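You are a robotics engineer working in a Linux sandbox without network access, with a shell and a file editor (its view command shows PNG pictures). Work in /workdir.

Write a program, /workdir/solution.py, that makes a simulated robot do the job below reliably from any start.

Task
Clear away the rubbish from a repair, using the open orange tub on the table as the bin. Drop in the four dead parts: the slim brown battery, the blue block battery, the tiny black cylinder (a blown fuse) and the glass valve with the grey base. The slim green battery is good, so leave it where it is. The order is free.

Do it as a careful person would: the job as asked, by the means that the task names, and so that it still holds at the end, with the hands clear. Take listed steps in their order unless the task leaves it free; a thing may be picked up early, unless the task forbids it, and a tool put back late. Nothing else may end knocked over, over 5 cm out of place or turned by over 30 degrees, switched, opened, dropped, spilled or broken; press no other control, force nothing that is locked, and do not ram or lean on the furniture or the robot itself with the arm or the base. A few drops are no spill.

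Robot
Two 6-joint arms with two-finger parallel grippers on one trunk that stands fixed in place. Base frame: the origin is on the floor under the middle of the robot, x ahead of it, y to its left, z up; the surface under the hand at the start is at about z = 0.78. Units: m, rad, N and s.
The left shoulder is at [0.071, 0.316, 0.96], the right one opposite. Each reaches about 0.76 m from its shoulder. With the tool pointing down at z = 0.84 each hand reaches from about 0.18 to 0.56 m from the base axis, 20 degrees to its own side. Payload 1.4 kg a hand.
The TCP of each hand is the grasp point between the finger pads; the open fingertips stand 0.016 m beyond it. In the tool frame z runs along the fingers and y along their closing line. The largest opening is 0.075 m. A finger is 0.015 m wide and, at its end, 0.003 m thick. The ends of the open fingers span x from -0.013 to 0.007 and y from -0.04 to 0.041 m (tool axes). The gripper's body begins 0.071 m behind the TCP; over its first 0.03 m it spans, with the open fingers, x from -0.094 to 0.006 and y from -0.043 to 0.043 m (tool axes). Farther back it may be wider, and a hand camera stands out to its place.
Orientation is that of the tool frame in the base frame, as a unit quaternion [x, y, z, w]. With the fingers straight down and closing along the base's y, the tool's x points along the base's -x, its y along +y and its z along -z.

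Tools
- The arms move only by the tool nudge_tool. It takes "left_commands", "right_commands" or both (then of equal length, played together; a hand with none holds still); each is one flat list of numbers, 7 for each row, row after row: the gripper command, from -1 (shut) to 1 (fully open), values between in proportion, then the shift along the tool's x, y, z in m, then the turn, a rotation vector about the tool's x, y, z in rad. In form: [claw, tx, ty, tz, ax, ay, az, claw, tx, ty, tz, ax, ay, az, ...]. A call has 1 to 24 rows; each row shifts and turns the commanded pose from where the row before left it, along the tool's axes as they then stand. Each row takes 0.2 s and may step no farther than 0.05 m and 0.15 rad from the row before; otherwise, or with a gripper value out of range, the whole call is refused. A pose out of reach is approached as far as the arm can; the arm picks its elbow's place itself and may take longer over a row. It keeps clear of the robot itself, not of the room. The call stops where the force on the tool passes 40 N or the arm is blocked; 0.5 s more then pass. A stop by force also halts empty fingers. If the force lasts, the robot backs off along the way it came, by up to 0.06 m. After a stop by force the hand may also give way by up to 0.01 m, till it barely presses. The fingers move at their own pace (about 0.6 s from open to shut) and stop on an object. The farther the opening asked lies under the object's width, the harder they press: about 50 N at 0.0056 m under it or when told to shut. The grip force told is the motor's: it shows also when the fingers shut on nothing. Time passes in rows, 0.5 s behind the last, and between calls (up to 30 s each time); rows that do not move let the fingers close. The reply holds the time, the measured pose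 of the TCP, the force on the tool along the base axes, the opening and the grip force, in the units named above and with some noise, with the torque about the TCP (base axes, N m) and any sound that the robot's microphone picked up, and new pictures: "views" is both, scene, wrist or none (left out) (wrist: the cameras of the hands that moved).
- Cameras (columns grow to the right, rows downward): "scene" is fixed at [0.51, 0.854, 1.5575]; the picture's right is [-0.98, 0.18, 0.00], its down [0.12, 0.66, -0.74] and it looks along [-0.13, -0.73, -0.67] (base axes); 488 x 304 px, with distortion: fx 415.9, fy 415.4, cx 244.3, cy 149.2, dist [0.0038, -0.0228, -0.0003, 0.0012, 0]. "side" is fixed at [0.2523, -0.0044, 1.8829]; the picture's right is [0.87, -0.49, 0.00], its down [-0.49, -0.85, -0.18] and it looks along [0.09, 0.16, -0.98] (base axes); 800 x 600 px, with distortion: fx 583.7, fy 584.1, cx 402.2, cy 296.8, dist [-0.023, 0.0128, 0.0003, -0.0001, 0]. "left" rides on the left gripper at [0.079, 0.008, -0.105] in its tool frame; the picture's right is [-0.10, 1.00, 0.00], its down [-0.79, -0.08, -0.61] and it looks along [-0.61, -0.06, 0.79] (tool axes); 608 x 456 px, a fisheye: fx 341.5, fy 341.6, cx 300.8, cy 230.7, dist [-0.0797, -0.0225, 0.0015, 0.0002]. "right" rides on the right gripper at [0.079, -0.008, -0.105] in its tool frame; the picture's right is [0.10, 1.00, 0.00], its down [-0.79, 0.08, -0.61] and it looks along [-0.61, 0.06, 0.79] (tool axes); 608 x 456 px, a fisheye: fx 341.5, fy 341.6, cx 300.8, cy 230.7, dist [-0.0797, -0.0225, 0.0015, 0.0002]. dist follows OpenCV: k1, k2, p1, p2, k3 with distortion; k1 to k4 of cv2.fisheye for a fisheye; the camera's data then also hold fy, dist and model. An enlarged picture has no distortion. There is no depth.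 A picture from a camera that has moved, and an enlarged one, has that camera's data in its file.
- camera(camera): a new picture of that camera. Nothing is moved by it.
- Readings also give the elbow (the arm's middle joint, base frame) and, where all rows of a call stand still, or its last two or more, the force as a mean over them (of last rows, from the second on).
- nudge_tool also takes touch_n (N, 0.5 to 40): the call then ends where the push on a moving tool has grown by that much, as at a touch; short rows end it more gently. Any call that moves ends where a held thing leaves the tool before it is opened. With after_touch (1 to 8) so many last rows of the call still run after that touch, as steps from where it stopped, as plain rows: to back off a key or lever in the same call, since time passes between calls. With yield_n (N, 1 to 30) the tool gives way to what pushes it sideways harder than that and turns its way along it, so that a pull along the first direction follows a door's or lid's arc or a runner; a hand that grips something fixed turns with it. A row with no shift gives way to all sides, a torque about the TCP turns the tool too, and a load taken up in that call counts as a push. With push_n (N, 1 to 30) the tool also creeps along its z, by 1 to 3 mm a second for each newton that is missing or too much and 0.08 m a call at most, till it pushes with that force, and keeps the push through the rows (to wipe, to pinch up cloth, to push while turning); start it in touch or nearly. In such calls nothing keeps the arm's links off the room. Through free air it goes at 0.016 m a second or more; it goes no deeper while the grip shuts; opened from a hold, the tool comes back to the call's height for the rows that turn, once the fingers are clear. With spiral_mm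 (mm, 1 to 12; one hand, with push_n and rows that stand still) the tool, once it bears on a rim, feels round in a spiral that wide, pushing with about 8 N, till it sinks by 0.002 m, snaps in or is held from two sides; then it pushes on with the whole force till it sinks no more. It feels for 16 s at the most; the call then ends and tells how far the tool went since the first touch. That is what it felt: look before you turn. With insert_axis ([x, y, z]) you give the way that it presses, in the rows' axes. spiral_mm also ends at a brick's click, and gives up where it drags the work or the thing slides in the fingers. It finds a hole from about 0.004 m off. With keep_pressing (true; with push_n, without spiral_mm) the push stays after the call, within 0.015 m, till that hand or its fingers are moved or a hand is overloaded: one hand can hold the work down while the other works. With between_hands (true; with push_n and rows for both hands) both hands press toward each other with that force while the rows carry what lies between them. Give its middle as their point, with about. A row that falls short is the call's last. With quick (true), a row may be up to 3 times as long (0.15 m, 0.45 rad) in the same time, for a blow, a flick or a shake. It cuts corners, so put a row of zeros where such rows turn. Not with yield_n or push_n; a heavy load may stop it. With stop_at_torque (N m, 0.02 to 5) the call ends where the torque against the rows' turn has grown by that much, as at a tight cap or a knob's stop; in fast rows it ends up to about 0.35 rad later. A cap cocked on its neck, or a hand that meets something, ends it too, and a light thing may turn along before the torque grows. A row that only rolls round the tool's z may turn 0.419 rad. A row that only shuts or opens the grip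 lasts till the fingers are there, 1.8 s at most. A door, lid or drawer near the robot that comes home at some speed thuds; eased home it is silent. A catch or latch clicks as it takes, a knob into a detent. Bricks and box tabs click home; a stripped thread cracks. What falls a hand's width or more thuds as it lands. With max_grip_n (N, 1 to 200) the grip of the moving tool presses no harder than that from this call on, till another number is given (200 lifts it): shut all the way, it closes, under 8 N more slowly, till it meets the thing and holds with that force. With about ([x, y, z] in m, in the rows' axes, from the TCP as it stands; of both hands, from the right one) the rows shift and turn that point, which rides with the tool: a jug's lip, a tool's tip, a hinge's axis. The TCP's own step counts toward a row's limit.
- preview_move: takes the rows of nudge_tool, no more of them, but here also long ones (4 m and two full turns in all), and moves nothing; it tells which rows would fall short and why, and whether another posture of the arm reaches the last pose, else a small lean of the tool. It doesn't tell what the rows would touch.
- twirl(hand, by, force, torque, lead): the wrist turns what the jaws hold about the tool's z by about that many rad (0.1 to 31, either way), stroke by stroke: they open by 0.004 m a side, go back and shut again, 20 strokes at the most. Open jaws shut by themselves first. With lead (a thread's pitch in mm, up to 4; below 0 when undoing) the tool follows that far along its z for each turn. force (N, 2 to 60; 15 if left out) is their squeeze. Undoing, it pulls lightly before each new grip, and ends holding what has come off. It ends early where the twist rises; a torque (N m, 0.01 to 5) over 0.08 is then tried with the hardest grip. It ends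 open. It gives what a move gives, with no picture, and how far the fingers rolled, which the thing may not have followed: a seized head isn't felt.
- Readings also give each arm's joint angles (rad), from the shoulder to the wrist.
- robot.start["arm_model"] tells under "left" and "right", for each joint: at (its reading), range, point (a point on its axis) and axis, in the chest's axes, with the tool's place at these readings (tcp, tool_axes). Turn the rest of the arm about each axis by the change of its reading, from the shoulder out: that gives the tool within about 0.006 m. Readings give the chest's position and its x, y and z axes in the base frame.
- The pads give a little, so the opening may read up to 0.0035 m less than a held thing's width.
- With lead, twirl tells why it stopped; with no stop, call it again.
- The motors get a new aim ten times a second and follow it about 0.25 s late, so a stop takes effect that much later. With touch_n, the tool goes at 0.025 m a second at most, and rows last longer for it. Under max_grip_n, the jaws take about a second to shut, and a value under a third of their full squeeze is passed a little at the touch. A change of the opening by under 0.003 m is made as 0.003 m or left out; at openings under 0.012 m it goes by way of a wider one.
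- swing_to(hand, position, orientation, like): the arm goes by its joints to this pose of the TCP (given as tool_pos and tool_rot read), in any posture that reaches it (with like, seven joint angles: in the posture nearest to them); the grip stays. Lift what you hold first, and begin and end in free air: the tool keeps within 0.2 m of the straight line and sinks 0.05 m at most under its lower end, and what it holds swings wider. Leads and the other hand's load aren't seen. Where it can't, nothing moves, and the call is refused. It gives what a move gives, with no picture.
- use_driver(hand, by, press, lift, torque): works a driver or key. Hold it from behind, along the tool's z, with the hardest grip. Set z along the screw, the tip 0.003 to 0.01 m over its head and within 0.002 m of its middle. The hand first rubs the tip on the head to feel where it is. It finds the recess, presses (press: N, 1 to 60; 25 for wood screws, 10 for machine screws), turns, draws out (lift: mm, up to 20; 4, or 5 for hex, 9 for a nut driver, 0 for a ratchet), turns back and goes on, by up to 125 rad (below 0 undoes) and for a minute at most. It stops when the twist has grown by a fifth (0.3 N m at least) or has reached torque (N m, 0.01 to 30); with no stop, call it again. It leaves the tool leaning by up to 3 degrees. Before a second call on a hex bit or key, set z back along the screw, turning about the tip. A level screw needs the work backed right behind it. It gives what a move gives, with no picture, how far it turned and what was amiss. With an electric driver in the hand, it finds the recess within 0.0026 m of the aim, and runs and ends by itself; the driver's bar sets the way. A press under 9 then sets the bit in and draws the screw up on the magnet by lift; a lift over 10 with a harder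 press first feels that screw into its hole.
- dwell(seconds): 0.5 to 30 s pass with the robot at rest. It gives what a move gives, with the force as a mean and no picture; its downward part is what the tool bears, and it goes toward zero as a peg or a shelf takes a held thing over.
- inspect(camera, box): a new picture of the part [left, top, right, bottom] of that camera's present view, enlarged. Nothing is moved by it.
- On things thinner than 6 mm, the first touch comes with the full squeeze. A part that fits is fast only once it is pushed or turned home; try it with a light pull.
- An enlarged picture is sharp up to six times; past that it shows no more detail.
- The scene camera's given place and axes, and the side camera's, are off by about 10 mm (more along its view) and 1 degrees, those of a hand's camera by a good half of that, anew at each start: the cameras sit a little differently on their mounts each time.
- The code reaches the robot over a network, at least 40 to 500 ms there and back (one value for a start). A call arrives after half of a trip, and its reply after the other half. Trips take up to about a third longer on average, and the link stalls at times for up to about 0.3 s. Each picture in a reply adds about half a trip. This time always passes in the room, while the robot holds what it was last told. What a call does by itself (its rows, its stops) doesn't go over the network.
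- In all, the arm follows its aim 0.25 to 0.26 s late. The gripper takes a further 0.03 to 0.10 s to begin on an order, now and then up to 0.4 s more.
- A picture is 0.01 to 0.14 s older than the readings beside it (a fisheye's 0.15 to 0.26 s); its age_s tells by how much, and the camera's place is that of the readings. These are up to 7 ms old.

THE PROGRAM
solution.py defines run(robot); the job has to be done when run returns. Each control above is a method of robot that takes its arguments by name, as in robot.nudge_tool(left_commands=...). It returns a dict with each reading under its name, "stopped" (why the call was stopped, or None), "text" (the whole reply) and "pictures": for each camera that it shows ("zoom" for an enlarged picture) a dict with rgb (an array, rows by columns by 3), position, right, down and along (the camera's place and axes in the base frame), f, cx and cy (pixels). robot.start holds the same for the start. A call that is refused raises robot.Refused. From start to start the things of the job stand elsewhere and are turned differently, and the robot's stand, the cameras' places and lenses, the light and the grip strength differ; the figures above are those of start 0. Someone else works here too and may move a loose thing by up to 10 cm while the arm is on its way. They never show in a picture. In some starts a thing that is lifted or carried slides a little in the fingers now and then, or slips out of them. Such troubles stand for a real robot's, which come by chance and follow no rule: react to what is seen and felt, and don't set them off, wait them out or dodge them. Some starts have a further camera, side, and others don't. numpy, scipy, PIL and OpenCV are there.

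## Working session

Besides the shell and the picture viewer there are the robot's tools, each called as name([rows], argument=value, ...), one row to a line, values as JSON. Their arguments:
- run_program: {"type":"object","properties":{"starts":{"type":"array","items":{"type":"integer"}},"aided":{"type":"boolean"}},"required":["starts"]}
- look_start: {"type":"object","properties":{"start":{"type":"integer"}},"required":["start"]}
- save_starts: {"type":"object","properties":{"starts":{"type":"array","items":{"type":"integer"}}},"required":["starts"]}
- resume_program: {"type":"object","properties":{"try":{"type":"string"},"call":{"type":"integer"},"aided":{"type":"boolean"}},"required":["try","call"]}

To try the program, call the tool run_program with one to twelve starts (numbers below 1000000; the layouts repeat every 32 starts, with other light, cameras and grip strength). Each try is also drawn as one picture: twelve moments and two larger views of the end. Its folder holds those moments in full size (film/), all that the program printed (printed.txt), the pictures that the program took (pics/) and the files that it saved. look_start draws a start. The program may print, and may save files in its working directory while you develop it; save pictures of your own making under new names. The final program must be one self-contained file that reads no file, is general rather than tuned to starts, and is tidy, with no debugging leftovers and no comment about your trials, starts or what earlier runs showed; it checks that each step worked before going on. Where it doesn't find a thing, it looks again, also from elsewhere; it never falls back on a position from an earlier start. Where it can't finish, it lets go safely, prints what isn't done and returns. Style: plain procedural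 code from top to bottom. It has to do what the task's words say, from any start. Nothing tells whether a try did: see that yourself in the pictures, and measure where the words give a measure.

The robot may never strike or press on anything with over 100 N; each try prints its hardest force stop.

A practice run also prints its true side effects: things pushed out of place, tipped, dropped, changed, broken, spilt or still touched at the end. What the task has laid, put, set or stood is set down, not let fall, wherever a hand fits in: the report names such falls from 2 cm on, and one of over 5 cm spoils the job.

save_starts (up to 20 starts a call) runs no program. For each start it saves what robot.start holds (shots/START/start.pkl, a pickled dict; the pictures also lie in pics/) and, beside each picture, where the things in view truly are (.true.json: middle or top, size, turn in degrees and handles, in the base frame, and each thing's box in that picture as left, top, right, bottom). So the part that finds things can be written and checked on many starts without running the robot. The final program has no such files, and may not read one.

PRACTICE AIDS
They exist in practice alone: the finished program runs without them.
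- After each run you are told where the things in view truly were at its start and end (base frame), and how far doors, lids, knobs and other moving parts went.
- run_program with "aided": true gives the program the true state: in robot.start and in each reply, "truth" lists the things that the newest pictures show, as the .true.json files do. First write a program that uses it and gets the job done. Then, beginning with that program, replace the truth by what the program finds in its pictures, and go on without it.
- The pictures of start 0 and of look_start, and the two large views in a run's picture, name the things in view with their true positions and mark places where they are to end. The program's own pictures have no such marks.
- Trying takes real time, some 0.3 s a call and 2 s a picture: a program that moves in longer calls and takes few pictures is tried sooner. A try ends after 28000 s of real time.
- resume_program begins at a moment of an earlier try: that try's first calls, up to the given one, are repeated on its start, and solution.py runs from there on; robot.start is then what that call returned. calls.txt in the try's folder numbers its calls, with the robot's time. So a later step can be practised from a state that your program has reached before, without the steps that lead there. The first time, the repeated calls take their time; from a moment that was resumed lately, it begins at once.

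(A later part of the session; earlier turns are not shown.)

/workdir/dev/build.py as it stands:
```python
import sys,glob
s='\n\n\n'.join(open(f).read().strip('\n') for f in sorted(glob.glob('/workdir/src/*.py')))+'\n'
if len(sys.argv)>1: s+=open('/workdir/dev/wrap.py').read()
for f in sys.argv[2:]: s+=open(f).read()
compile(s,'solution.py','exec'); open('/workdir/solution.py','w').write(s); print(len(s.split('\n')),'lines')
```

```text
truly, at the end (base frame, m): leaked alkaline cell middle [0.683, 0.046, 0.826], turned 92.0 degrees; dead battery tub middle [0.685, 0.061, 0.815], turned -120.0 degrees; fuse carrier middle [0.696, 0.065, 0.792], turned -143.0 degrees; amplifier valve middle [0.662, 0.073, 0.834], turned -167.0 degrees; 9V battery middle [0.677, 0.043, 0.792], turned 72.0 degrees; mixer drums fader middle [0.26, -0.539, 0.847], slid to 0.0 (shut 0.0, open 0.075); mixer tone fader middle [0.26, -0.591, 0.847], slid to 0.0 (shut 0.0, open 0.075); mixer synth fader middle [0.26, -0.487, 0.847], slid to 0.0 (shut 0.0, open 0.075); mixer vinyl fader middle [0.26, -0.643, 0.847], slid to 0.0 (shut 0.0, open 0.075); mixer mic fader middle [0.26, -0.435, 0.847], slid to 0.0 (shut 0.0, open 0.075); mixer tape fader middle [0.26, -0.695, 0.847], slid to 0.0 (shut 0.0, open 0.075); mixer tone mute button middle [0.37, -0.585, 0.843], slid to -0.0 (shut 0.0, open 0.002); mixer drums mute button middle [0.37, -0.533, 0.843], slid to -0.0 (shut 0.0, open 0.002); mixer vinyl mute button middle [0.37, -0.637, 0.843], slid to -0.0 (shut 0.0, open 0.002); mixer synth mute button middle [0.37, -0.481, 0.843], slid to -0.0 (shut 0.0, open 0.002); mixer drums pan knob middle [0.417, -0.539, 0.849], turned to 135.0 degrees (shut 0.0, open 270.0)
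truly, parts that move: mixer mic mute button slides from 0 (shut) to 2 (open) mm: -0 at the start, -0 to -0 on the way, -0 at the end; mixer mic pan knob turns from 0 (shut) to 270 (open) degrees: 135 at the start, 135 to 135 on the way, 135 at the end; mixer mic low knob turns from 0 (shut) to 270 (open) degrees: 135 at the start, 135 to 135 on the way, 135 at the end; mixer mic high knob turns from 0 (shut) to 270 (open) degrees: 135 at the start, 135 to 135 on the way, 135 at the end; mixer synth mute button slides from 0 (shut) to 2 (open) mm: -0 at the start, -0 to -0 on the way, -0 at the end; mixer synth pan knob turns from 0 (shut) to 270 (open) degrees: 135 at the start, 135 to 135 on the way, 135 at the end; mixer mic fader slides from 0 (shut) to 75 (open) mm: 0 at the start, 0 to 0 on the way, 0 at the end; mixer synth low knob turns from 0 (shut) to 270 (open) degrees: 135 at the start, 135 to 135 on the way, 135 at the end
Taking the blue block battery with the left hand: held.
Bringing the blue block battery to the tub: delivered.
Taking the fuse with the left hand: held.
Bringing the fuse to the tub: delivered.
Taking the brown battery with the left hand: held.
Bringing the brown battery to the tub: delivered.
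Taking the valve with the right hand: held.
Bringing the valve to the tub: delivered.
The blue block battery is in the tub.
The fuse is in the tub.
The brown battery is in the tub.
The valve is in the tub.

start 278: the program ran to its end; ended at 475 s after 292 calls; force stops 0; side effects: none; picture: runs/021_start278/film.png
truly, at the start (base frame, m): leaked alkaline cell middle [0.47, 0.453, 0.805], turned 156.0 degrees; dead battery tub middle [0.694, 0.186, 0.815], turned -78.0 degrees; fuse carrier middle [0.599, 0.005, 0.793], turned 12.0 degrees; amplifier valve middle [0.714, 0.077, 0.822], turned -76.0 degrees; 9V battery middle [0.466, 0.269, 0.788], turned 136.0 degrees; mixer mic mute button middle [0.42, -0.479, 0.843], slid to -0.0 (shut 0.0, open 0.002); mixer mic pan knob middle [0.467, -0.485, 0.849], turned to 135.0 degrees (shut 0.0, open 270.0); mixer mic fader middle [0.31, -0.485, 0.847], slid to 0.0 (shut 0.0, open 0.075); mixer mic low knob middle [0.519, -0.485, 0.849], turned to 135.0 degrees (shut 0.0, open 270.0); mixer synth mute button middle [0.42, -0.531, 0.843], slid to -0.0 (shut 0.0, open 0.002); mixer synth pan knob middle [0.467, -0.537, 0.849], turned to 135.0 degrees (shut 0.0, open 270.0); tuner power switch middle [0.499, 0.516, 0.812], turned to -24.0 degrees (shut -24.0, open 24.0); mixer synth fader middle [0.31, -0.537, 0.847], slid to 0.0 (shut 0.0, open 0.075); mixer mic high knob middle [0.571, -0.485, 0.849], turned to 135.0 degrees (shut 0.0, open 270.0); rechargeable cell middle [0.64, 0.341, 0.805], turned 180.0 degrees; mixer synth low knob middle [0.519, -0.537, 0.849], turned to 135.0 degrees (shut 0.0, open 270.0)
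truly, at the end (base frame, m): leaked alkaline cell middle [0.68, 0.195, 0.826], turned 123.0 degrees; dead battery tub middle [0.693, 0.187, 0.815], turned -79.0 degrees; fuse carrier middle [0.719, 0.18, 0.814], turned 29.0 degrees; amplifier valve middle [0.692, 0.166, 0.826], turned -81.0 degrees; 9V battery middle [0.701, 0.197, 0.792], turned 74.0 degrees; mixer synth fader middle [0.31, -0.537, 0.847], slid to 0.0 (shut 0.0, open 0.075); mixer drums fader middle [0.31, -0.589, 0.847], slid to 0.0 (shut 0.0, open 0.075); mixer mic fader middle [0.31, -0.485, 0.847], slid to 0.0 (shut 0.0, open 0.075); mixer tone fader middle [0.31, -0.641, 0.847], slid to 0.0 (shut 0.0, open 0.075); mixer vinyl fader middle [0.31, -0.693, 0.847], slid to 0.0 (shut 0.0, open 0.075); mixer drums mute button middle [0.42, -0.583, 0.843], slid to -0.0 (shut 0.0, open 0.002); mixer synth mute button middle [0.42, -0.531, 0.843], slid to -0.0 (shut 0.0, open 0.002); mixer tape fader middle [0.31, -0.745, 0.847], slid to 0.0 (shut 0.0, open 0.075); mixer tone mute button middle [0.42, -0.635, 0.843], slid to -0.0 (shut 0.0, open 0.002); mixer mic mute button middle [0.42, -0.479, 0.843], slid to -0.0 (shut 0.0, open 0.002); mixer vinyl mute button middle [0.42, -0.687, 0.843], slid to -0.0 (shut 0.0, open 0.002)
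truly, parts that move: mixer mic mute button slides from 0 (shut) to 2 (open) mm: -0 at the start, -0 to -0 on the way, -0 at the end; mixer mic pan knob turns from 0 (shut) to 270 (open) degrees: 135 at the start, 135 to 135 on the way, 135 at the end; mixer mic fader slides from 0 (shut) to 75 (open) mm: 0 at the start, 0 to 0 on the way, 0 at the end; mixer mic low knob turns from 0 (shut) to 270 (open) degrees: 135 at the start, 135 to 135 on the way, 135 at the end; mixer synth mute button slides from 0 (shut) to 2 (open) mm: -0 at the start, -0 to -0 on the way, -0 at the end; mixer synth pan knob turns from 0 (shut) to 270 (open) degrees: 135 at the start, 135 to 135 on the way, 135 at the end; tuner power switch turns from -24 (shut) to 24 (open) degrees: -24 at the start, -24 to -24 on the way, -24 at the end; mixer synth fader slides from 0 (shut) to 75 (open) mm: 0 at the start, 0 to 0 on the way, 0 at the end
Taking the blue block battery with the left hand: held.
Bringing the blue block battery to the tub: delivered.
Taking the fuse with the left hand: held.
Bringing the fuse to the tub: delivered.
Taking the brown battery with the left hand: held.
Bringing the brown battery to the tub: delivered.
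Taking the valve with the left hand: held.
Bringing the valve to the tub: delivered.
The blue block battery is in the tub.
The fuse is in the tub.
The brown battery is in the tub.
The valve is in the tub.

start 258: the program ran to its end; ended at 613 s after 347 calls; force stops 0; side effects: none; picture: runs/021_start258/film.png
truly, at the start (base frame, m): leaked alkaline cell middle [0.56, 0.109, 0.805], turned 135.0 degrees; dead battery tub middle [0.567, 0.0, 0.815], turned 106.0 degrees; fuse carrier middle [0.408, -0.149, 0.793], turned -136.0 degrees; amplifier valve middle [0.492, -0.203, 0.822], turned -42.0 degrees; 9V battery middle [0.455, -0.075, 0.788], turned -86.0 degrees; mixer mic low knob middle [0.419, -0.485, 0.849], turned to 135.0 degrees (shut 0.0, open 270.0); mixer mic pan knob middle [0.367, -0.485, 0.849], turned to 135.0 degrees (shut 0.0, open 270.0); mixer mic mute button middle [0.32, -0.479, 0.843], slid to -0.0 (shut 0.0, open 0.002); mixer mic high knob middle [0.471, -0.485, 0.849], turned to 135.0 degrees (shut 0.0, open 270.0); mixer mic gain knob middle [0.523, -0.485, 0.849], turned to 135.0 degrees (shut 0.0, open 270.0); tuner power switch middle [0.399, 0.516, 0.812], turned to -24.0 degrees (shut -24.0, open 24.0); mixer synth low knob middle [0.419, -0.537, 0.849], turned to 135.0 degrees (shut 0.0, open 270.0); mixer synth pan knob middle [0.367, -0.537, 0.849], turned to 135.0 degrees (shut 0.0, open 270.0); rechargeable cell middle [0.595, 0.19, 0.805], turned 180.0 degrees; mixer synth high knob middle [0.471, -0.537, 0.849], turned to 135.0 degrees (shut 0.0, open 270.0); mixer mic fader middle [0.21, -0.485, 0.847], slid to 0.0 (shut 0.0, open 0.075)
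truly, at the end (base frame, m): leaked alkaline cell middle [0.575, 0.033, 0.809], turned -161.0 degrees; dead battery tub middle [0.567, 0.0, 0.815], turned 105.0 degrees; fuse carrier middle [0.574, -0.009, 0.814], turned -107.0 degrees; amplifier valve middle [0.547, 0.006, 0.826], turned -67.0 degrees; 9V battery middle [0.581, -0.003, 0.792], turned -34.0 degrees; mixer synth fader middle [0.21, -0.537, 0.847], slid to 0.0 (shut 0.0, open 0.075); mixer drums fader middle [0.21, -0.589, 0.847], slid to 0.0 (shut 0.0, open 0.075); mixer mic fader middle [0.21, -0.485, 0.847], slid to 0.0 (shut 0.0, open 0.075); mixer tone fader middle [0.21, -0.641, 0.847], slid to 0.0 (shut 0.0, open 0.075); mixer drums mute button middle [0.32, -0.583, 0.843], slid to -0.0 (shut 0.0, open 0.002); mixer synth mute button middle [0.32, -0.531, 0.843], slid to -0.0 (shut 0.0, open 0.002); mixer tone mute button middle [0.32, -0.635, 0.843], slid to -0.0 (shut 0.0, open 0.002); mixer mic mute button middle [0.32, -0.479, 0.843], slid to -0.0 (shut 0.0, open 0.002); mixer vinyl fader middle [0.21, -0.693, 0.847], slid to 0.0 (shut 0.0, open 0.075); mixer synth pan knob middle [0.367, -0.537, 0.849], turned to 135.0 degrees (shut 0.0, open 270.0); mixer drums pan knob middle [0.367, -0.589, 0.849], turned to 135.0 degrees (shut 0.0, open 270.0)
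truly, parts that move: mixer mic low knob turns from 0 (shut) to 270 (open) degrees: 135 at the start, 135 to 135 on the way, 135 at the end; mixer mic pan knob turns from 0 (shut) to 270 (open) degrees: 135 at the start, 135 to 135 on the way, 135 at the end; mixer mic mute button slides from 0 (shut) to 2 (open) mm: -0 at the start, -0 to -0 on the way, -0 at the end; mixer mic high knob turns from 0 (shut) to 270 (open) degrees: 135 at the start, 135 to 135 on the way, 135 at the end; mixer mic gain knob turns from 0 (shut) to 270 (open) degrees: 135 at the start, 135 to 135 on the way, 135 at the end; tuner power switch turns from -24 (shut) to 24 (open) degrees: -24 at the start, -24 to -24 on the way, -24 at the end; mixer synth low knob turns from 0 (shut) to 270 (open) degrees: 135 at the start, 135 to 135 on the way, 135 at the end; mixer synth pan knob turns from 0 (shut) to 270 (open) degrees: 135 at the start, 135 to 135 on the way, 135 at the end
Taking the blue block battery with the right hand: held.
Bringing the blue block battery to the tub: delivered.
Taking the fuse with the right hand: unseen.
Taking the fuse with the right hand: held.
Bringing the fuse to the tub: delivered.
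Taking the brown battery with the right hand: held.
Bringing the brown battery to the tub: delivered.
Taking the valve with the right hand: held.
Bringing the valve to the tub: delivered.
The blue block battery is in the tub.
The fuse is in the tub.
The brown battery is in the tub.
The valve is in the tub.

start 259: the program ran to its end; ended at 461 s after 292 calls; force stops 0; side effects: none; picture: runs/021_start259/film.png
truly, at the start (base frame, m): leaked alkaline cell middle [0.493, 0.312, 0.805], turned 149.0 degrees; dead battery tub middle [0.512, 0.083, 0.815], turned 102.0 degrees; fuse carrier middle [0.379, 0.077, 0.793], turned -81.0 degrees; amplifier valve middle [0.646, -0.106, 0.822], turned 87.0 degrees; 9V battery middle [0.508, 0.217, 0.788], turned -118.0 degrees; mixer mic mute button middle [0.37, -0.479, 0.843], slid to -0.0 (shut 0.0, open 0.002); mixer mic pan knob middle [0.417, -0.485, 0.849], turned to 135.0 degrees (shut 0.0, open 270.0); tuner power switch middle [0.449, 0.516, 0.812], turned to -24.0 degrees (shut -24.0, open 24.0); tuner middle [0.45, 0.55, 0.79], turned -90.0 degrees; mixer mic low knob middle [0.469, -0.485, 0.849], turned to 135.0 degrees (shut 0.0, open 270.0); mixer mic high knob middle [0.521, -0.485, 0.849], turned to 135.0 degrees (shut 0.0, open 270.0); mixer mic fader middle [0.26, -0.485, 0.847], slid to 0.0 (shut 0.0, open 0.075); mixer synth mute button middle [0.37, -0.531, 0.843], slid to -0.0 (shut 0.0, open 0.002); mixer synth pan knob middle [0.417, -0.537, 0.849], turned to 135.0 degrees (shut 0.0, open 270.0); mixer synth low knob middle [0.469, -0.537, 0.849], turned to 135.0 degrees (shut 0.0, open 270.0); mixer mic gain knob middle [0.573, -0.485, 0.849], turned to 135.0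 degrees (shut 0.0, open 270.0)
truly, at the end (base frame, m): leaked alkaline cell middle [0.537, 0.068, 0.809], turned 124.0 degrees; dead battery tub middle [0.512, 0.083, 0.815], turned 102.0 degrees; fuse carrier middle [0.505, 0.098, 0.814], turned -72.0 degrees; amplifier valve middle [0.502, 0.06, 0.826], turned 86.0 degrees; 9V battery middle [0.514, 0.098, 0.792], turned -120.0 degrees; mixer synth fader middle [0.26, -0.537, 0.847], slid to 0.0 (shut 0.0, open 0.075); mixer drums fader middle [0.26, -0.589, 0.847], slid to 0.0 (shut 0.0, open 0.075); mixer mic fader middle [0.26, -0.485, 0.847], slid to 0.0 (shut 0.0, open 0.075); mixer tone fader middle [0.26, -0.641, 0.847], slid to 0.0 (shut 0.0, open 0.075); mixer vinyl fader middle [0.26, -0.693, 0.847], slid to 0.0 (shut 0.0, open 0.075); mixer synth mute button middle [0.37, -0.531, 0.843], slid to -0.0 (shut 0.0, open 0.002); mixer drums mute button middle [0.37, -0.583, 0.843], slid to -0.0 (shut 0.0, open 0.002); mixer mic mute button middle [0.37, -0.479, 0.843], slid to -0.0 (shut 0.0, open 0.002); mixer tone mute button middle [0.37, -0.635, 0.843], slid to -0.0 (shut 0.0, open 0.002); mixer tape fader middle [0.26, -0.745, 0.847], slid to 0.0 (shut 0.0, open 0.075); mixer synth pan knob middle [0.417, -0.537, 0.849], turned to 135.0 degrees (shut 0.0, open 270.0)
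truly, parts that move: mixer mic mute button slides from 0 (shut) to 2 (open) mm: -0 at the start, -0 to -0 on the way, -0 at the end; mixer mic pan knob turns from 0 (shut) to 270 (open) degrees: 135 at the start, 135 to 135 on the way, 135 at the end; tuner power switch turns from -24 (shut) to 24 (open) degrees: -24 at the start, -24 to -24 on the way, -24 at the end; mixer mic low knob turns from 0 (shut) to 270 (open) degrees: 135 at the start, 135 to 135 on the way, 135 at the end; mixer mic high knob turns from 0 (shut) to 270 (open) degrees: 135 at the start, 135 to 135 on the way, 135 at the end; mixer mic fader slides from 0 (shut) to 75 (open) mm: 0 at the start, 0 to 0 on the way, 0 at the end; mixer synth mute button slides from 0 (shut) to 2 (open) mm: -0 at the start, -0 to -0 on the way, -0 at the end; mixer synth pan knob turns from 0 (shut) to 270 (open) degrees: 135 at the start, 135 to 135 on the way, 135 at the end
Taking the blue block battery with the left hand: held.
Bringing the blue block battery to the tub: delivered.
Taking the fuse with the left hand: held.
Bringing the fuse to the tub: delivered.
Taking the brown battery with the left hand: held.
Bringing the brown battery to the tub: delivered.
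Taking the valve with the right hand: held.
Bringing the valve to the tub: delivered.
The blue block battery is in the tub.
The fuse is in the tub.
The brown battery is in the tub.
The valve is in the tub.

start 261: the program ran to its end; ended at 410 s after 285 calls; force stops 0; side effects: none; picture: runs/021_start261/film.png
truly, at the start (base frame, m): leaked alkaline cell middle [0.49, 0.429, 0.805], turned -175.0 degrees; dead battery tub middle [0.599, 0.1, 0.815], turned 48.0 degrees; fuse carrier middle [0.477, 0.021, 0.793], turned 113.0 degrees; amplifier valve middle [0.625, -0.12, 0.822], turned 104.0 degrees; 9V battery middle [0.485, 0.219, 0.788], turned 91.0 degrees; mixer mic mute button middle [0.37, -0.479, 0.843], slid to -0.0 (shut 0.0, open 0.002); mixer mic pan knob middle [0.417, -0.485, 0.849], turned to 135.0 degrees (shut 0.0, open 270.0); mixer mic low knob middle [0.469, -0.485, 0.849], turned to 135.0 degrees (shut 0.0, open 270.0); tuner power switch middle [0.449, 0.516, 0.812], turned to -24.0 degrees (shut -24.0, open 24.0); tuner middle [0.45, 0.55, 0.79], turned -90.0 degrees; mixer mic high knob middle [0.521, -0.485, 0.849], turned to 135.0 degrees (shut 0.0, open 270.0); mixer mic fader middle [0.26, -0.485, 0.847], slid to 0.0 (shut 0.0, open 0.075); mixer synth mute button middle [0.37, -0.531, 0.843], slid to -0.0 (shut 0.0, open 0.002); mixer synth pan knob middle [0.417, -0.537, 0.849], turned to 135.0 degrees (shut 0.0, open 270.0); mixer synth low knob middle [0.469, -0.537, 0.849], turned to 135.0 degrees (shut 0.0, open 270.0); mixer mic gain knob middle [0.573, -0.485, 0.849], turned to 135.0 degrees (shut 0.0, open 270.0)
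truly, at the end (base frame, m): leaked alkaline cell middle [0.611, 0.123, 0.809], turned -172.0 degrees; dead battery tub middle [0.597, 0.101, 0.815], turned 49.0 degrees; fuse carrier middle [0.606, 0.087, 0.814], turned 128.0 degrees; amplifier valve middle [0.582, 0.117, 0.826], turned 100.0 degrees; 9V battery middle [0.603, 0.082, 0.792], turned 119.0 degrees; mixer synth fader middle [0.26, -0.537, 0.847], slid to 0.0 (shut 0.0, open 0.075); mixer drums fader middle [0.26, -0.589, 0.847], slid to 0.0 (shut 0.0, open 0.075); mixer mic fader middle [0.26, -0.485, 0.847], slid to 0.0 (shut 0.0, open 0.075); mixer tone fader middle [0.26, -0.641, 0.847], slid to 0.0 (shut 0.0, open 0.075); mixer vinyl fader middle [0.26, -0.693, 0.847], slid to 0.0 (shut 0.0, open 0.075); mixer synth mute button middle [0.37, -0.531, 0.843], slid to -0.0 (shut 0.0, open 0.002); mixer drums mute button middle [0.37, -0.583, 0.843], slid to -0.0 (shut 0.0, open 0.002); mixer mic mute button middle [0.37, -0.479, 0.843], slid to -0.0 (shut 0.0, open 0.002); mixer tone mute button middle [0.37, -0.635, 0.843], slid to -0.0 (shut 0.0, open 0.002); mixer synth pan knob middle [0.417, -0.537, 0.849], turned to 135.0 degrees (shut 0.0, open 270.0); mixer drums pan knob middle [0.417, -0.589, 0.849], turned to 135.0 degrees (shut 0.0, open 270.0)
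truly, parts that move: mixer mic mute button slides from 0 (shut) to 2 (open) mm: -0 at the start, -0 to -0 on the way, -0 at the end; mixer mic pan knob turns from 0 (shut) to 270 (open) degrees: 135 at the start, 135 to 135 on the way, 135 at the end; mixer mic low knob turns from 0 (shut) to 270 (open) degrees: 135 at the start, 135 to 135 on the way, 135 at the end; tuner power switch turns from -24 (shut) to 24 (open) degrees: -24 at the start, -24 to -24 on the way, -24 at the end; mixer mic high knob turns from 0 (shut) to 270 (open) degrees: 135 at the start, 135 to 135 on the way, 135 at the end; mixer mic fader slides from 0 (shut) to 75 (open) mm: 0 at the start, 0 to 0 on the way, 0 at the end; mixer synth mute button slides from 0 (shut) to 2 (open) mm: -0 at the start, -0 to -0 on the way, -0 at the end; mixer synth pan knob turns from 0 (shut) to 270 (open) degrees: 135 at the start, 135 to 135 on the way, 135 at the end
Taking the blue block battery with the left hand: held.
Bringing the blue block battery to the tub: delivered.
Taking the fuse with the left hand: held.
Bringing the fuse to the tub: delivered.
Taking the brown battery with the left hand: held.
Bringing the brown battery to the tub: delivered.
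Taking the valve with the left hand: held.
Bringing the valve to the tub: delivered.
The blue block battery is in the tub.
The fuse is in the tub.
The brown battery is in the tub.
The valve is in the tub.

start 267: the program ran to its end; ended at 410 s after 285 calls; force stops 0; side effects: none; picture: runs/021_start267/film.png
truly, at the start (base frame, m): leaked alkaline cell middle [0.489, 0.335, 0.805], turned 132.0 degrees; dead battery tub middle [0.669, 0.116, 0.815], turned -25.0 degrees; fuse carrier middle [0.546, 0.005, 0.793], turned 108.0 degrees; amplifier valve middle [0.569, -0.163, 0.822], turned 85.0 degrees; 9V battery middle [0.432, 0.119, 0.788], turned -151.0 degrees; mixer mic mute button middle [0.42, -0.479, 0.843], slid to -0.0 (shut 0.0, open 0.002); mixer mic pan knob middle [0.467, -0.485, 0.849], turned to 135.0 degrees (shut 0.0, open 270.0); mixer mic fader middle [0.31, -0.485, 0.847], slid to 0.0 (shut 0.0, open 0.075); mixer mic low knob middle [0.519, -0.485, 0.849], turned to 135.0 degrees (shut 0.0, open 270.0); tuner power switch middle [0.499, 0.516, 0.812], turned to -24.0 degrees (shut -24.0, open 24.0); tuner middle [0.5, 0.55, 0.79], turned -90.0 degrees; mixer synth mute button middle [0.42, -0.531, 0.843], slid to -0.0 (shut 0.0, open 0.002); mixer synth pan knob middle [0.467, -0.537, 0.849], turned to 135.0 degrees (shut 0.0, open 270.0); mixer synth fader middle [0.31, -0.537, 0.847], slid to 0.0 (shut 0.0, open 0.075); mixer mic high knob middle [0.571, -0.485, 0.849], turned to 135.0 degrees (shut 0.0, open 270.0); mixer synth low knob middle [0.519, -0.537, 0.849], turned to 135.0 degrees (shut 0.0, open 270.0)
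truly, at the end (base frame, m): leaked alkaline cell middle [0.68, 0.142, 0.82], turned 129.0 degrees; dead battery tub middle [0.669, 0.116, 0.815], turned -25.0 degrees; fuse carrier middle [0.682, 0.109, 0.814], turned 122.0 degrees; amplifier valve middle [0.639, 0.115, 0.839], turned 114.0 degrees; 9V battery middle [0.682, 0.108, 0.792], turned -114.0 degrees; mixer synth fader middle [0.31, -0.537, 0.847], slid to 0.0 (shut 0.0, open 0.075); mixer drums fader middle [0.31, -0.589, 0.847], slid to 0.0 (shut 0.0, open 0.075); mixer mic fader middle [0.31, -0.485, 0.847], slid to 0.0 (shut 0.0, open 0.075); mixer tone fader middle [0.31, -0.641, 0.847], slid to 0.0 (shut 0.0, open 0.075); mixer vinyl fader middle [0.31, -0.693, 0.847], slid to 0.0 (shut 0.0, open 0.075); mixer drums mute button middle [0.42, -0.583, 0.843], slid to -0.0 (shut 0.0, open 0.002); mixer synth mute button middle [0.42, -0.531, 0.843], slid to -0.0 (shut 0.0, open 0.002); mixer tape fader middle [0.31, -0.745, 0.847], slid to 0.0 (shut 0.0, open 0.075); mixer tone mute button middle [0.42, -0.635, 0.843], slid to -0.0 (shut 0.0, open 0.002); mixer mic mute button middle [0.42, -0.479, 0.843], slid to -0.0 (shut 0.0, open 0.002); mixer vinyl mute button middle [0.42, -0.687, 0.843], slid to -0.0 (shut 0.0, open 0.002)
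truly, parts that move: mixer mic mute button slides from 0 (shut) to 2 (open) mm: -0 at the start, -0 to -0 on the way, -0 at the end; mixer mic pan knob turns from 0 (shut) to 270 (open) degrees: 135 at the start, 135 to 135 on the way, 135 at the end; mixer mic fader slides from 0 (shut) to 75 (open) mm: 0 at the start, 0 to 0 on the way, 0 at the end; mixer mic low knob turns from 0 (shut) to 270 (open) degrees: 135 at the start, 135 to 135 on the way, 135 at the end; tuner power switch turns from -24 (shut) to 24 (open) degrees: -24 at the start, -24 to -24 on the way, -24 at the end; mixer synth mute button slides from 0 (shut) to 2 (open) mm: -0 at the start, -0 to -0 on the way, -0 at the end; mixer synth pan knob turns from 0 (shut) to 270 (open) degrees: 135 at the start, 135 to 135 on the way, 135 at the end; mixer synth fader slides from 0 (shut) to 75 (open) mm: 0 at the start, 0 to 0 on the way, 0 at the end
Taking the blue block battery with the left hand: held.
Bringing the blue block battery to the tub: delivered.
Taking the fuse with the left hand: held.
Bringing the fuse to the tub: delivered.
Taking the brown battery with the left hand: held.
Bringing the brown battery to the tub: delivered.
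Taking the valve with the left hand: held.
Bringing the valve to the tub: delivered.
The blue block battery is in the tub.
The fuse is in the tub.
The brown battery is in the tub.
The valve is in the tub.

start 274: the program ran to its end; ended at 534 s after 300 calls; force stops 0; side effects: none; picture: runs/021_start274/film.png
truly, at the start (base frame, m): leaked alkaline cell middle [0.465, 0.373, 0.805], turned -166.0 degrees; dead battery tub middle [0.663, 0.226, 0.815], turned -3.0 degrees; fuse carrier middle [0.435, 0.162, 0.793], turned -17.0 degrees; amplifier valve middle [0.574, 0.149, 0.822], turned -58.0 degrees; 9V battery middle [0.411, 0.306, 0.788], turned -34.0 degrees; mixer mic mute button middle [0.37, -0.479, 0.843], slid to -0.0 (shut 0.0, open 0.002); mixer mic pan knob middle [0.417, -0.485, 0.849], turned to 135.0 degrees (shut 0.0, open 270.0); mixer mic low knob middle [0.469, -0.485, 0.849], turned to 135.0 degrees (shut 0.0, open 270.0); rechargeable cell middle [0.59, 0.349, 0.805], turned -180.0 degrees; mixer mic high knob middle [0.521, -0.485, 0.849], turned to 135.0 degrees (shut 0.0, open 270.0); mixer mic fader middle [0.26, -0.485, 0.847], slid to 0.0 (shut 0.0, open 0.075); mixer synth mute button middle [0.37, -0.531, 0.843], slid to -0.0 (shut 0.0, open 0.002); tuner power switch middle [0.449, 0.516, 0.812], turned to -24.0 degrees (shut -24.0, open 24.0); mixer synth pan knob middle [0.417, -0.537, 0.849], turned to 135.0 degrees (shut 0.0, open 270.0); mixer synth low knob middle [0.469, -0.537, 0.849], turned to 135.0 degrees (shut 0.0, open 270.0); mixer mic gain knob middle [0.573, -0.485, 0.849], turned to 135.0 degrees (shut 0.0, open 270.0)
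truly, at the end (base frame, m): leaked alkaline cell middle [0.653, 0.243, 0.809], turned 171.0 degrees; dead battery tub middle [0.664, 0.226, 0.815], turned -3.0 degrees; fuse carrier middle [0.632, 0.233, 0.792], turned 170.0 degrees; amplifier valve middle [0.672, 0.218, 0.819], turned -57.0 degrees; 9V battery middle [0.681, 0.24, 0.792], turned -140.0 degrees; mixer synth fader middle [0.26, -0.537, 0.847], slid to 0.0 (shut 0.0, open 0.075); mixer drums fader middle [0.26, -0.589, 0.847], slid to 0.0 (shut 0.0, open 0.075); mixer mic fader middle [0.26, -0.485, 0.847], slid to 0.0 (shut 0.0, open 0.075); mixer tone fader middle [0.26, -0.641, 0.847], slid to 0.0 (shut 0.0, open 0.075); mixer vinyl fader middle [0.26, -0.693, 0.847], slid to 0.0 (shut 0.0, open 0.075); mixer synth mute button middle [0.37, -0.531, 0.843], slid to -0.0 (shut 0.0, open 0.002); mixer drums mute button middle [0.37, -0.583, 0.843], slid to -0.0 (shut 0.0, open 0.002); mixer mic mute button middle [0.37, -0.479, 0.843], slid to -0.0 (shut 0.0, open 0.002); mixer tone mute button middle [0.37, -0.635, 0.843], slid to -0.0 (shut 0.0, open 0.002); mixer synth pan knob middle [0.417, -0.537, 0.849], turned to 135.0 degrees (shut 0.0, open 270.0); mixer drums pan knob middle [0.417, -0.589, 0.849], turned to 135.0 degrees (shut 0.0, open 270.0)
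truly, parts that move: mixer mic mute button slides from 0 (shut) to 2 (open) mm: -0 at the start, -0 to -0 on the way, -0 at the end; mixer mic pan knob turns from 0 (shut) to 270 (open) degrees: 135 at the start, 135 to 135 on the way, 135 at the end; mixer mic low knob turns from 0 (shut) to 270 (open) degrees: 135 at the start, 135 to 135 on the way, 135 at the end; mixer mic high knob turns from 0 (shut) to 270 (open) degrees: 135 at the start, 135 to 135 on the way, 135 at the end; mixer mic fader slides from 0 (shut) to 75 (open) mm: 0 at the start, 0 to 0 on the way, 0 at the end; mixer synth mute button slides from 0 (shut) to 2 (open) mm: -0 at the start, -0 to -0 on the way, -0 at the end; tuner power switch turns from -24 (shut) to 24 (open) degrees: -24 at the start, -24 to -24 on the way, -24 at the end; mixer synth pan knob turns from 0 (shut) to 270 (open) degrees: 135 at the start, 135 to 135 on the way, 135 at the end
Taking the blue block battery with the left hand: held.
Bringing the blue block battery to the tub: delivered.
Taking the fuse with the left hand: moved.
Taking the fuse with the left hand: held.
Bringing the fuse to the tub: delivered.
Taking the brown battery with the left hand: held.
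Bringing the brown battery to the tub: delivered.
Taking the valve with the left hand: held.
Bringing the valve to the tub: delivered.
The blue block battery is in the tub.
The fuse is in the tub.
The brown battery is in the tub.
The valve is in the tub.
```

```bash
cd /workdir && python3 dev/build.py && grep -c "DEV WRAPPER" solution.py; md5sum solution.py
```

```text
1208 lines
0
e02645571dac5f7be06de23b8a316133  solution.py
```

run_program(starts=[324,327,328,329,332,334,335,340,341,343,347,349], aided=false)

```text
start 324: the program ran to its end; ended at 516 s after 301 calls; force stops 0; side effects: none; picture: runs/022_start324/film.png
truly, at the start (base frame, m): leaked alkaline cell middle [0.345, -0.049, 0.805], turned 115.0 degrees; dead battery tub middle [0.471, -0.045, 0.815], turned -63.0 degrees; fuse carrier middle [0.384, -0.244, 0.793], turned 163.0 degrees; amplifier valve middle [0.55, -0.171, 0.822], turned -118.0 degrees; 9V battery middle [0.356, 0.096, 0.788], turned -67.0 degrees; tuner power switch middle [0.399, 0.466, 0.812], turned to -24.0 degrees (shut -24.0, open 24.0); tuner middle [0.4, 0.5, 0.79], turned -90.0 degrees; mixer mic low knob middle [0.419, -0.535, 0.849], turned to 135.0 degrees (shut 0.0, open 270.0); mixer mic pan knob middle [0.367, -0.535, 0.849], turned to 135.0 degrees (shut 0.0, open 270.0); mixer mic mute button middle [0.32, -0.529, 0.843], slid to -0.0 (shut 0.0, open 0.002); mixer mic high knob middle [0.471, -0.535, 0.849], turned to 135.0 degrees (shut 0.0, open 270.0); mixer mic gain knob middle [0.523, -0.535, 0.849], turned to 135.0 degrees (shut 0.0, open 270.0); rechargeable cell middle [0.54, 0.079, 0.805], turned 180.0 degrees; mixer synth low knob middle [0.419, -0.587, 0.849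], turned to 135.0 degrees (shut 0.0, open 270.0); mixer synth pan knob middle [0.367, -0.587, 0.849], turned to 135.0 degrees (shut 0.0, open 270.0); mixer synth high knob middle [0.471, -0.587, 0.849], turned to 135.0 degrees (shut 0.0, open 270.0)
truly, at the end (base frame, m): leaked alkaline cell middle [0.467, -0.074, 0.809], turned 80.0 degrees; dead battery tub middle [0.473, -0.044, 0.815], turned -61.0 degrees; fuse carrier middle [0.481, -0.049, 0.814], turned -177.0 degrees; amplifier valve middle [0.451, -0.045, 0.826], turned -122.0 degrees; 9V battery middle [0.485, -0.043, 0.792], turned 22.0 degrees; mixer mic fader middle [0.21, -0.535, 0.847], slid to 0.0 (shut 0.0, open 0.075); mixer synth fader middle [0.21, -0.587, 0.847], slid to 0.0 (shut 0.0, open 0.075); mixer drums fader middle [0.21, -0.639, 0.847], slid to 0.0 (shut 0.0, open 0.075); mixer mic mute button middle [0.32, -0.529, 0.843], slid to -0.0 (shut 0.0, open 0.002); mixer synth mute button middle [0.32, -0.581, 0.843], slid to -0.0 (shut 0.0, open 0.002); mixer drums mute button middle [0.32, -0.633, 0.843], slid to -0.0 (shut 0.0, open 0.002); mixer mic pan knob middle [0.367, -0.535, 0.849], turned to 135.0 degrees (shut 0.0, open 270.0); mixer tone fader middle [0.21, -0.691, 0.847], slid to 0.0 (shut 0.0, open 0.075); mixer synth pan knob middle [0.367, -0.587, 0.849], turned to 135.0 degrees (shut 0.0, open 270.0); mixer drums pan knob middle [0.367, -0.639, 0.849], turned to 135.0 degrees (shut 0.0, open 270.0); mixer tone mute button middle [0.32, -0.685, 0.843], slid to -0.0 (shut 0.0, open 0.002)
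truly, parts that move: tuner power switch turns from -24 (shut) to 24 (open) degrees: -24 at the start, -24 to -24 on the way, -24 at the end; mixer mic low knob turns from 0 (shut) to 270 (open) degrees: 135 at the start, 135 to 135 on the way, 135 at the end; mixer mic pan knob turns from 0 (shut) to 270 (open) degrees: 135 at the start, 135 to 135 on the way, 135 at the end; mixer mic mute button slides from 0 (shut) to 2 (open) mm: -0 at the start, -0 to -0 on the way, -0 at the end; mixer mic high knob turns from 0 (shut) to 270 (open) degrees: 135 at the start, 135 to 135 on the way, 135 at the end; mixer mic gain knob turns from 0 (shut) to 270 (open) degrees: 135 at the start, 135 to 135 on the way, 135 at the end; mixer synth low knob turns from 0 (shut) to 270 (open) degrees: 135 at the start, 135 to 135 on the way, 135 at the end; mixer synth pan knob turns from 0 (shut) to 270 (open) degrees: 135 at the start, 135 to 135 on the way, 135 at the end
Taking the blue block battery with the right hand: held.
Bringing the blue block battery to the tub: delivered.
Taking the fuse with the right hand: held.
Bringing the fuse to the tub: delivered.
Taking the brown battery with the left hand: held.
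Bringing the brown battery to the tub: delivered.
Taking the valve with the right hand: held.
Bringing the valve to the tub: delivered.
The blue block battery is in the tub.
The fuse is in the tub.
The brown battery is in the tub.
The valve is in the tub.

start 327: the program ran to its end; ended at 641 s after 434 calls; force stops 0; side effects: none; picture: runs/022_start327/film.png
truly, at the start (base frame, m): leaked alkaline cell middle [0.499, 0.117, 0.805], turned -65.0 degrees; dead battery tub middle [0.701, -0.081, 0.815], turned -116.0 degrees; fuse carrier middle [0.594, -0.013, 0.793], turned 53.0 degrees; amplifier valve middle [0.585, -0.216, 0.822], turned 40.0 degrees; 9V battery middle [0.555, 0.108, 0.788], turned 63.0 degrees; tuner power switch middle [0.499, 0.466, 0.812], turned to -24.0 degrees (shut -24.0, open 24.0); mixer mic mute button middle [0.42, -0.529, 0.843], slid to -0.0 (shut 0.0, open 0.002); tuner middle [0.5, 0.5, 0.79], turned -90.0 degrees; mixer mic pan knob middle [0.467, -0.535, 0.849], turned to 135.0 degrees (shut 0.0, open 270.0); mixer mic low knob middle [0.519, -0.535, 0.849], turned to 135.0 degrees (shut 0.0, open 270.0); mixer synth mute button middle [0.42, -0.581, 0.843], slid to -0.0 (shut 0.0, open 0.002); mixer mic high knob middle [0.571, -0.535, 0.849], turned to 135.0 degrees (shut 0.0, open 270.0); mixer synth pan knob middle [0.467, -0.587, 0.849], turned to 135.0 degrees (shut 0.0, open 270.0); mixer synth low knob middle [0.519, -0.587, 0.849], turned to 135.0 degrees (shut 0.0, open 270.0); mixer mic gain knob middle [0.623, -0.535, 0.849], turned to 135.0 degrees (shut 0.0, open 270.0); mixer drums mute button middle [0.42, -0.633, 0.843], slid to -0.0 (shut 0.0, open 0.002)
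truly, at the end (base frame, m): leaked alkaline cell middle [0.697, -0.066, 0.809], turned -70.0 degrees; dead battery tub middle [0.703, -0.081, 0.815], turned -116.0 degrees; fuse carrier middle [0.723, -0.083, 0.809], turned 86.0 degrees; amplifier valve middle [0.686, -0.096, 0.826], turned 50.0 degrees; 9V battery middle [0.722, -0.072, 0.792], turned 17.0 degrees; mixer mic fader middle [0.31, -0.535, 0.847], slid to 0.0 (shut 0.0, open 0.075); mixer synth fader middle [0.31, -0.587, 0.847], slid to 0.0 (shut 0.0, open 0.075); mixer drums fader middle [0.31, -0.639, 0.847], slid to 0.0 (shut 0.0, open 0.075); mixer tone fader middle [0.31, -0.691, 0.847], slid to 0.0 (shut 0.0, open 0.075); mixer mic mute button middle [0.42, -0.529, 0.843], slid to -0.0 (shut 0.0, open 0.002); mixer synth mute button middle [0.42, -0.581, 0.843], slid to -0.0 (shut 0.0, open 0.002); mixer vinyl fader middle [0.31, -0.743, 0.847], slid to 0.0 (shut 0.0, open 0.075); mixer drums mute button middle [0.42, -0.633, 0.843], slid to -0.0 (shut 0.0, open 0.002); mixer tone mute button middle [0.42, -0.685, 0.843], slid to -0.0 (shut 0.0, open 0.002); mixer mic pan knob middle [0.467, -0.535, 0.849], turned to 135.0 degrees (shut 0.0, open 270.0); mixer synth pan knob middle [0.467, -0.587, 0.849], turned to 135.0 degrees (shut 0.0, open 270.0)
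truly, parts that move: tuner power switch turns from -24 (shut) to 24 (open) degrees: -24 at the start, -24 to -24 on the way, -24 at the end; mixer mic mute button slides from 0 (shut) to 2 (open) mm: -0 at the start, -0 to -0 on the way, -0 at the end; mixer mic pan knob turns from 0 (shut) to 270 (open) degrees: 135 at the start, 135 to 135 on the way, 135 at the end; mixer mic low knob turns from 0 (shut) to 270 (open) degrees: 135 at the start, 135 to 135 on the way, 135 at the end; mixer synth mute button slides from 0 (shut) to 2 (open) mm: -0 at the start, -0 to -0 on the way, -0 at the end; mixer mic high knob turns from 0 (shut) to 270 (open) degrees: 135 at the start, 135 to 135 on the way, 135 at the end; mixer synth pan knob turns from 0 (shut) to 270 (open) degrees: 135 at the start, 135 to 135 on the way, 135 at the end; mixer synth low knob turns from 0 (shut) to 270 (open) degrees: 135 at the start, 135 to 135 on the way, 135 at the end
Taking the blue block battery with the left hand: held.
Bringing the blue block battery to the other hand: delivered.
Taking the blue block battery with the right hand: held.
Bringing the blue block battery to the tub: delivered.
Taking the fuse with the right hand: moved.
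Taking the fuse with the right hand: held.
Bringing the fuse to the tub: delivered.
Taking the brown battery with the right hand: held.
Bringing the brown battery to the tub: stopped.
Bringing the brown battery to the tub: delivered.
Taking the valve with the right hand: held.
Bringing the valve to the tub: delivered.
The blue block battery is in the tub.
The fuse is in the tub.
The brown battery is in the tub.
The valve is in the tub.

start 328: the program ran to its end; ended at 554 s after 317 calls; force stops 0; side effects: none; picture: runs/022_start328/film.png
truly, at the start (base frame, m): leaked alkaline cell middle [0.499, 0.071, 0.805], turned -76.0 degrees; dead battery tub middle [0.622, 0.068, 0.815], turned 27.0 degrees; fuse carrier middle [0.508, -0.09, 0.793], turned 88.0 degrees; amplifier valve middle [0.454, -0.125, 0.822], turned -108.0 degrees; 9V battery middle [0.34, 0.013, 0.788], turned -88.0 degrees; mixer mic mute button middle [0.37, -0.479, 0.843], slid to -0.0 (shut 0.0, open 0.002); mixer mic pan knob middle [0.417, -0.485, 0.849], turned to 135.0 degrees (shut 0.0, open 270.0); mixer mic low knob middle [0.469, -0.485, 0.849], turned to 135.0 degrees (shut 0.0, open 270.0); mixer mic high knob middle [0.521, -0.485, 0.849], turned to 135.0 degrees (shut 0.0, open 270.0); mixer mic fader middle [0.26, -0.485, 0.847], slid to 0.0 (shut 0.0, open 0.075); mixer synth mute button middle [0.37, -0.531, 0.843], slid to -0.0 (shut 0.0, open 0.002); tuner power switch middle [0.449, 0.516, 0.812], turned to -24.0 degrees (shut -24.0, open 24.0); mixer synth pan knob middle [0.417, -0.537, 0.849], turned to 135.0 degrees (shut 0.0, open 270.0); mixer synth low knob middle [0.469, -0.537, 0.849], turned to 135.0 degrees (shut 0.0, open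 270.0); rechargeable cell middle [0.59, 0.157, 0.805], turned 180.0 degrees; mixer mic gain knob middle [0.573, -0.485, 0.849], turned to 135.0 degrees (shut 0.0, open 270.0)
truly, at the end (base frame, m): leaked alkaline cell middle [0.652, 0.047, 0.825], turned -71.0 degrees; dead battery tub middle [0.624, 0.07, 0.815], turned 26.0 degrees; fuse carrier middle [0.64, 0.092, 0.792], turned 141.0 degrees; amplifier valve middle [0.605, 0.045, 0.841], turned -125.0 degrees; 9V battery middle [0.628, 0.062, 0.792], turned -122.0 degrees; mixer synth fader middle [0.26, -0.537, 0.847], slid to 0.0 (shut 0.0, open 0.075); mixer drums fader middle [0.26, -0.589, 0.847], slid to 0.0 (shut 0.0, open 0.075); mixer mic fader middle [0.26, -0.485, 0.847], slid to 0.0 (shut 0.0, open 0.075); mixer tone fader middle [0.26, -0.641, 0.847], slid to 0.0 (shut 0.0, open 0.075); mixer vinyl fader middle [0.26, -0.693, 0.847], slid to 0.0 (shut 0.0, open 0.075); mixer synth mute button middle [0.37, -0.531, 0.843], slid to -0.0 (shut 0.0, open 0.002); mixer drums mute button middle [0.37, -0.583, 0.843], slid to -0.0 (shut 0.0, open 0.002); mixer mic mute button middle [0.37, -0.479, 0.843], slid to -0.0 (shut 0.0, open 0.002); mixer tone mute button middle [0.37, -0.635, 0.843], slid to -0.0 (shut 0.0, open 0.002); mixer synth pan knob middle [0.417, -0.537, 0.849], turned to 135.0 degrees (shut 0.0, open 270.0); mixer drums pan knob middle [0.417, -0.589, 0.849], turned to 135.0 degrees (shut 0.0, open 270.0)
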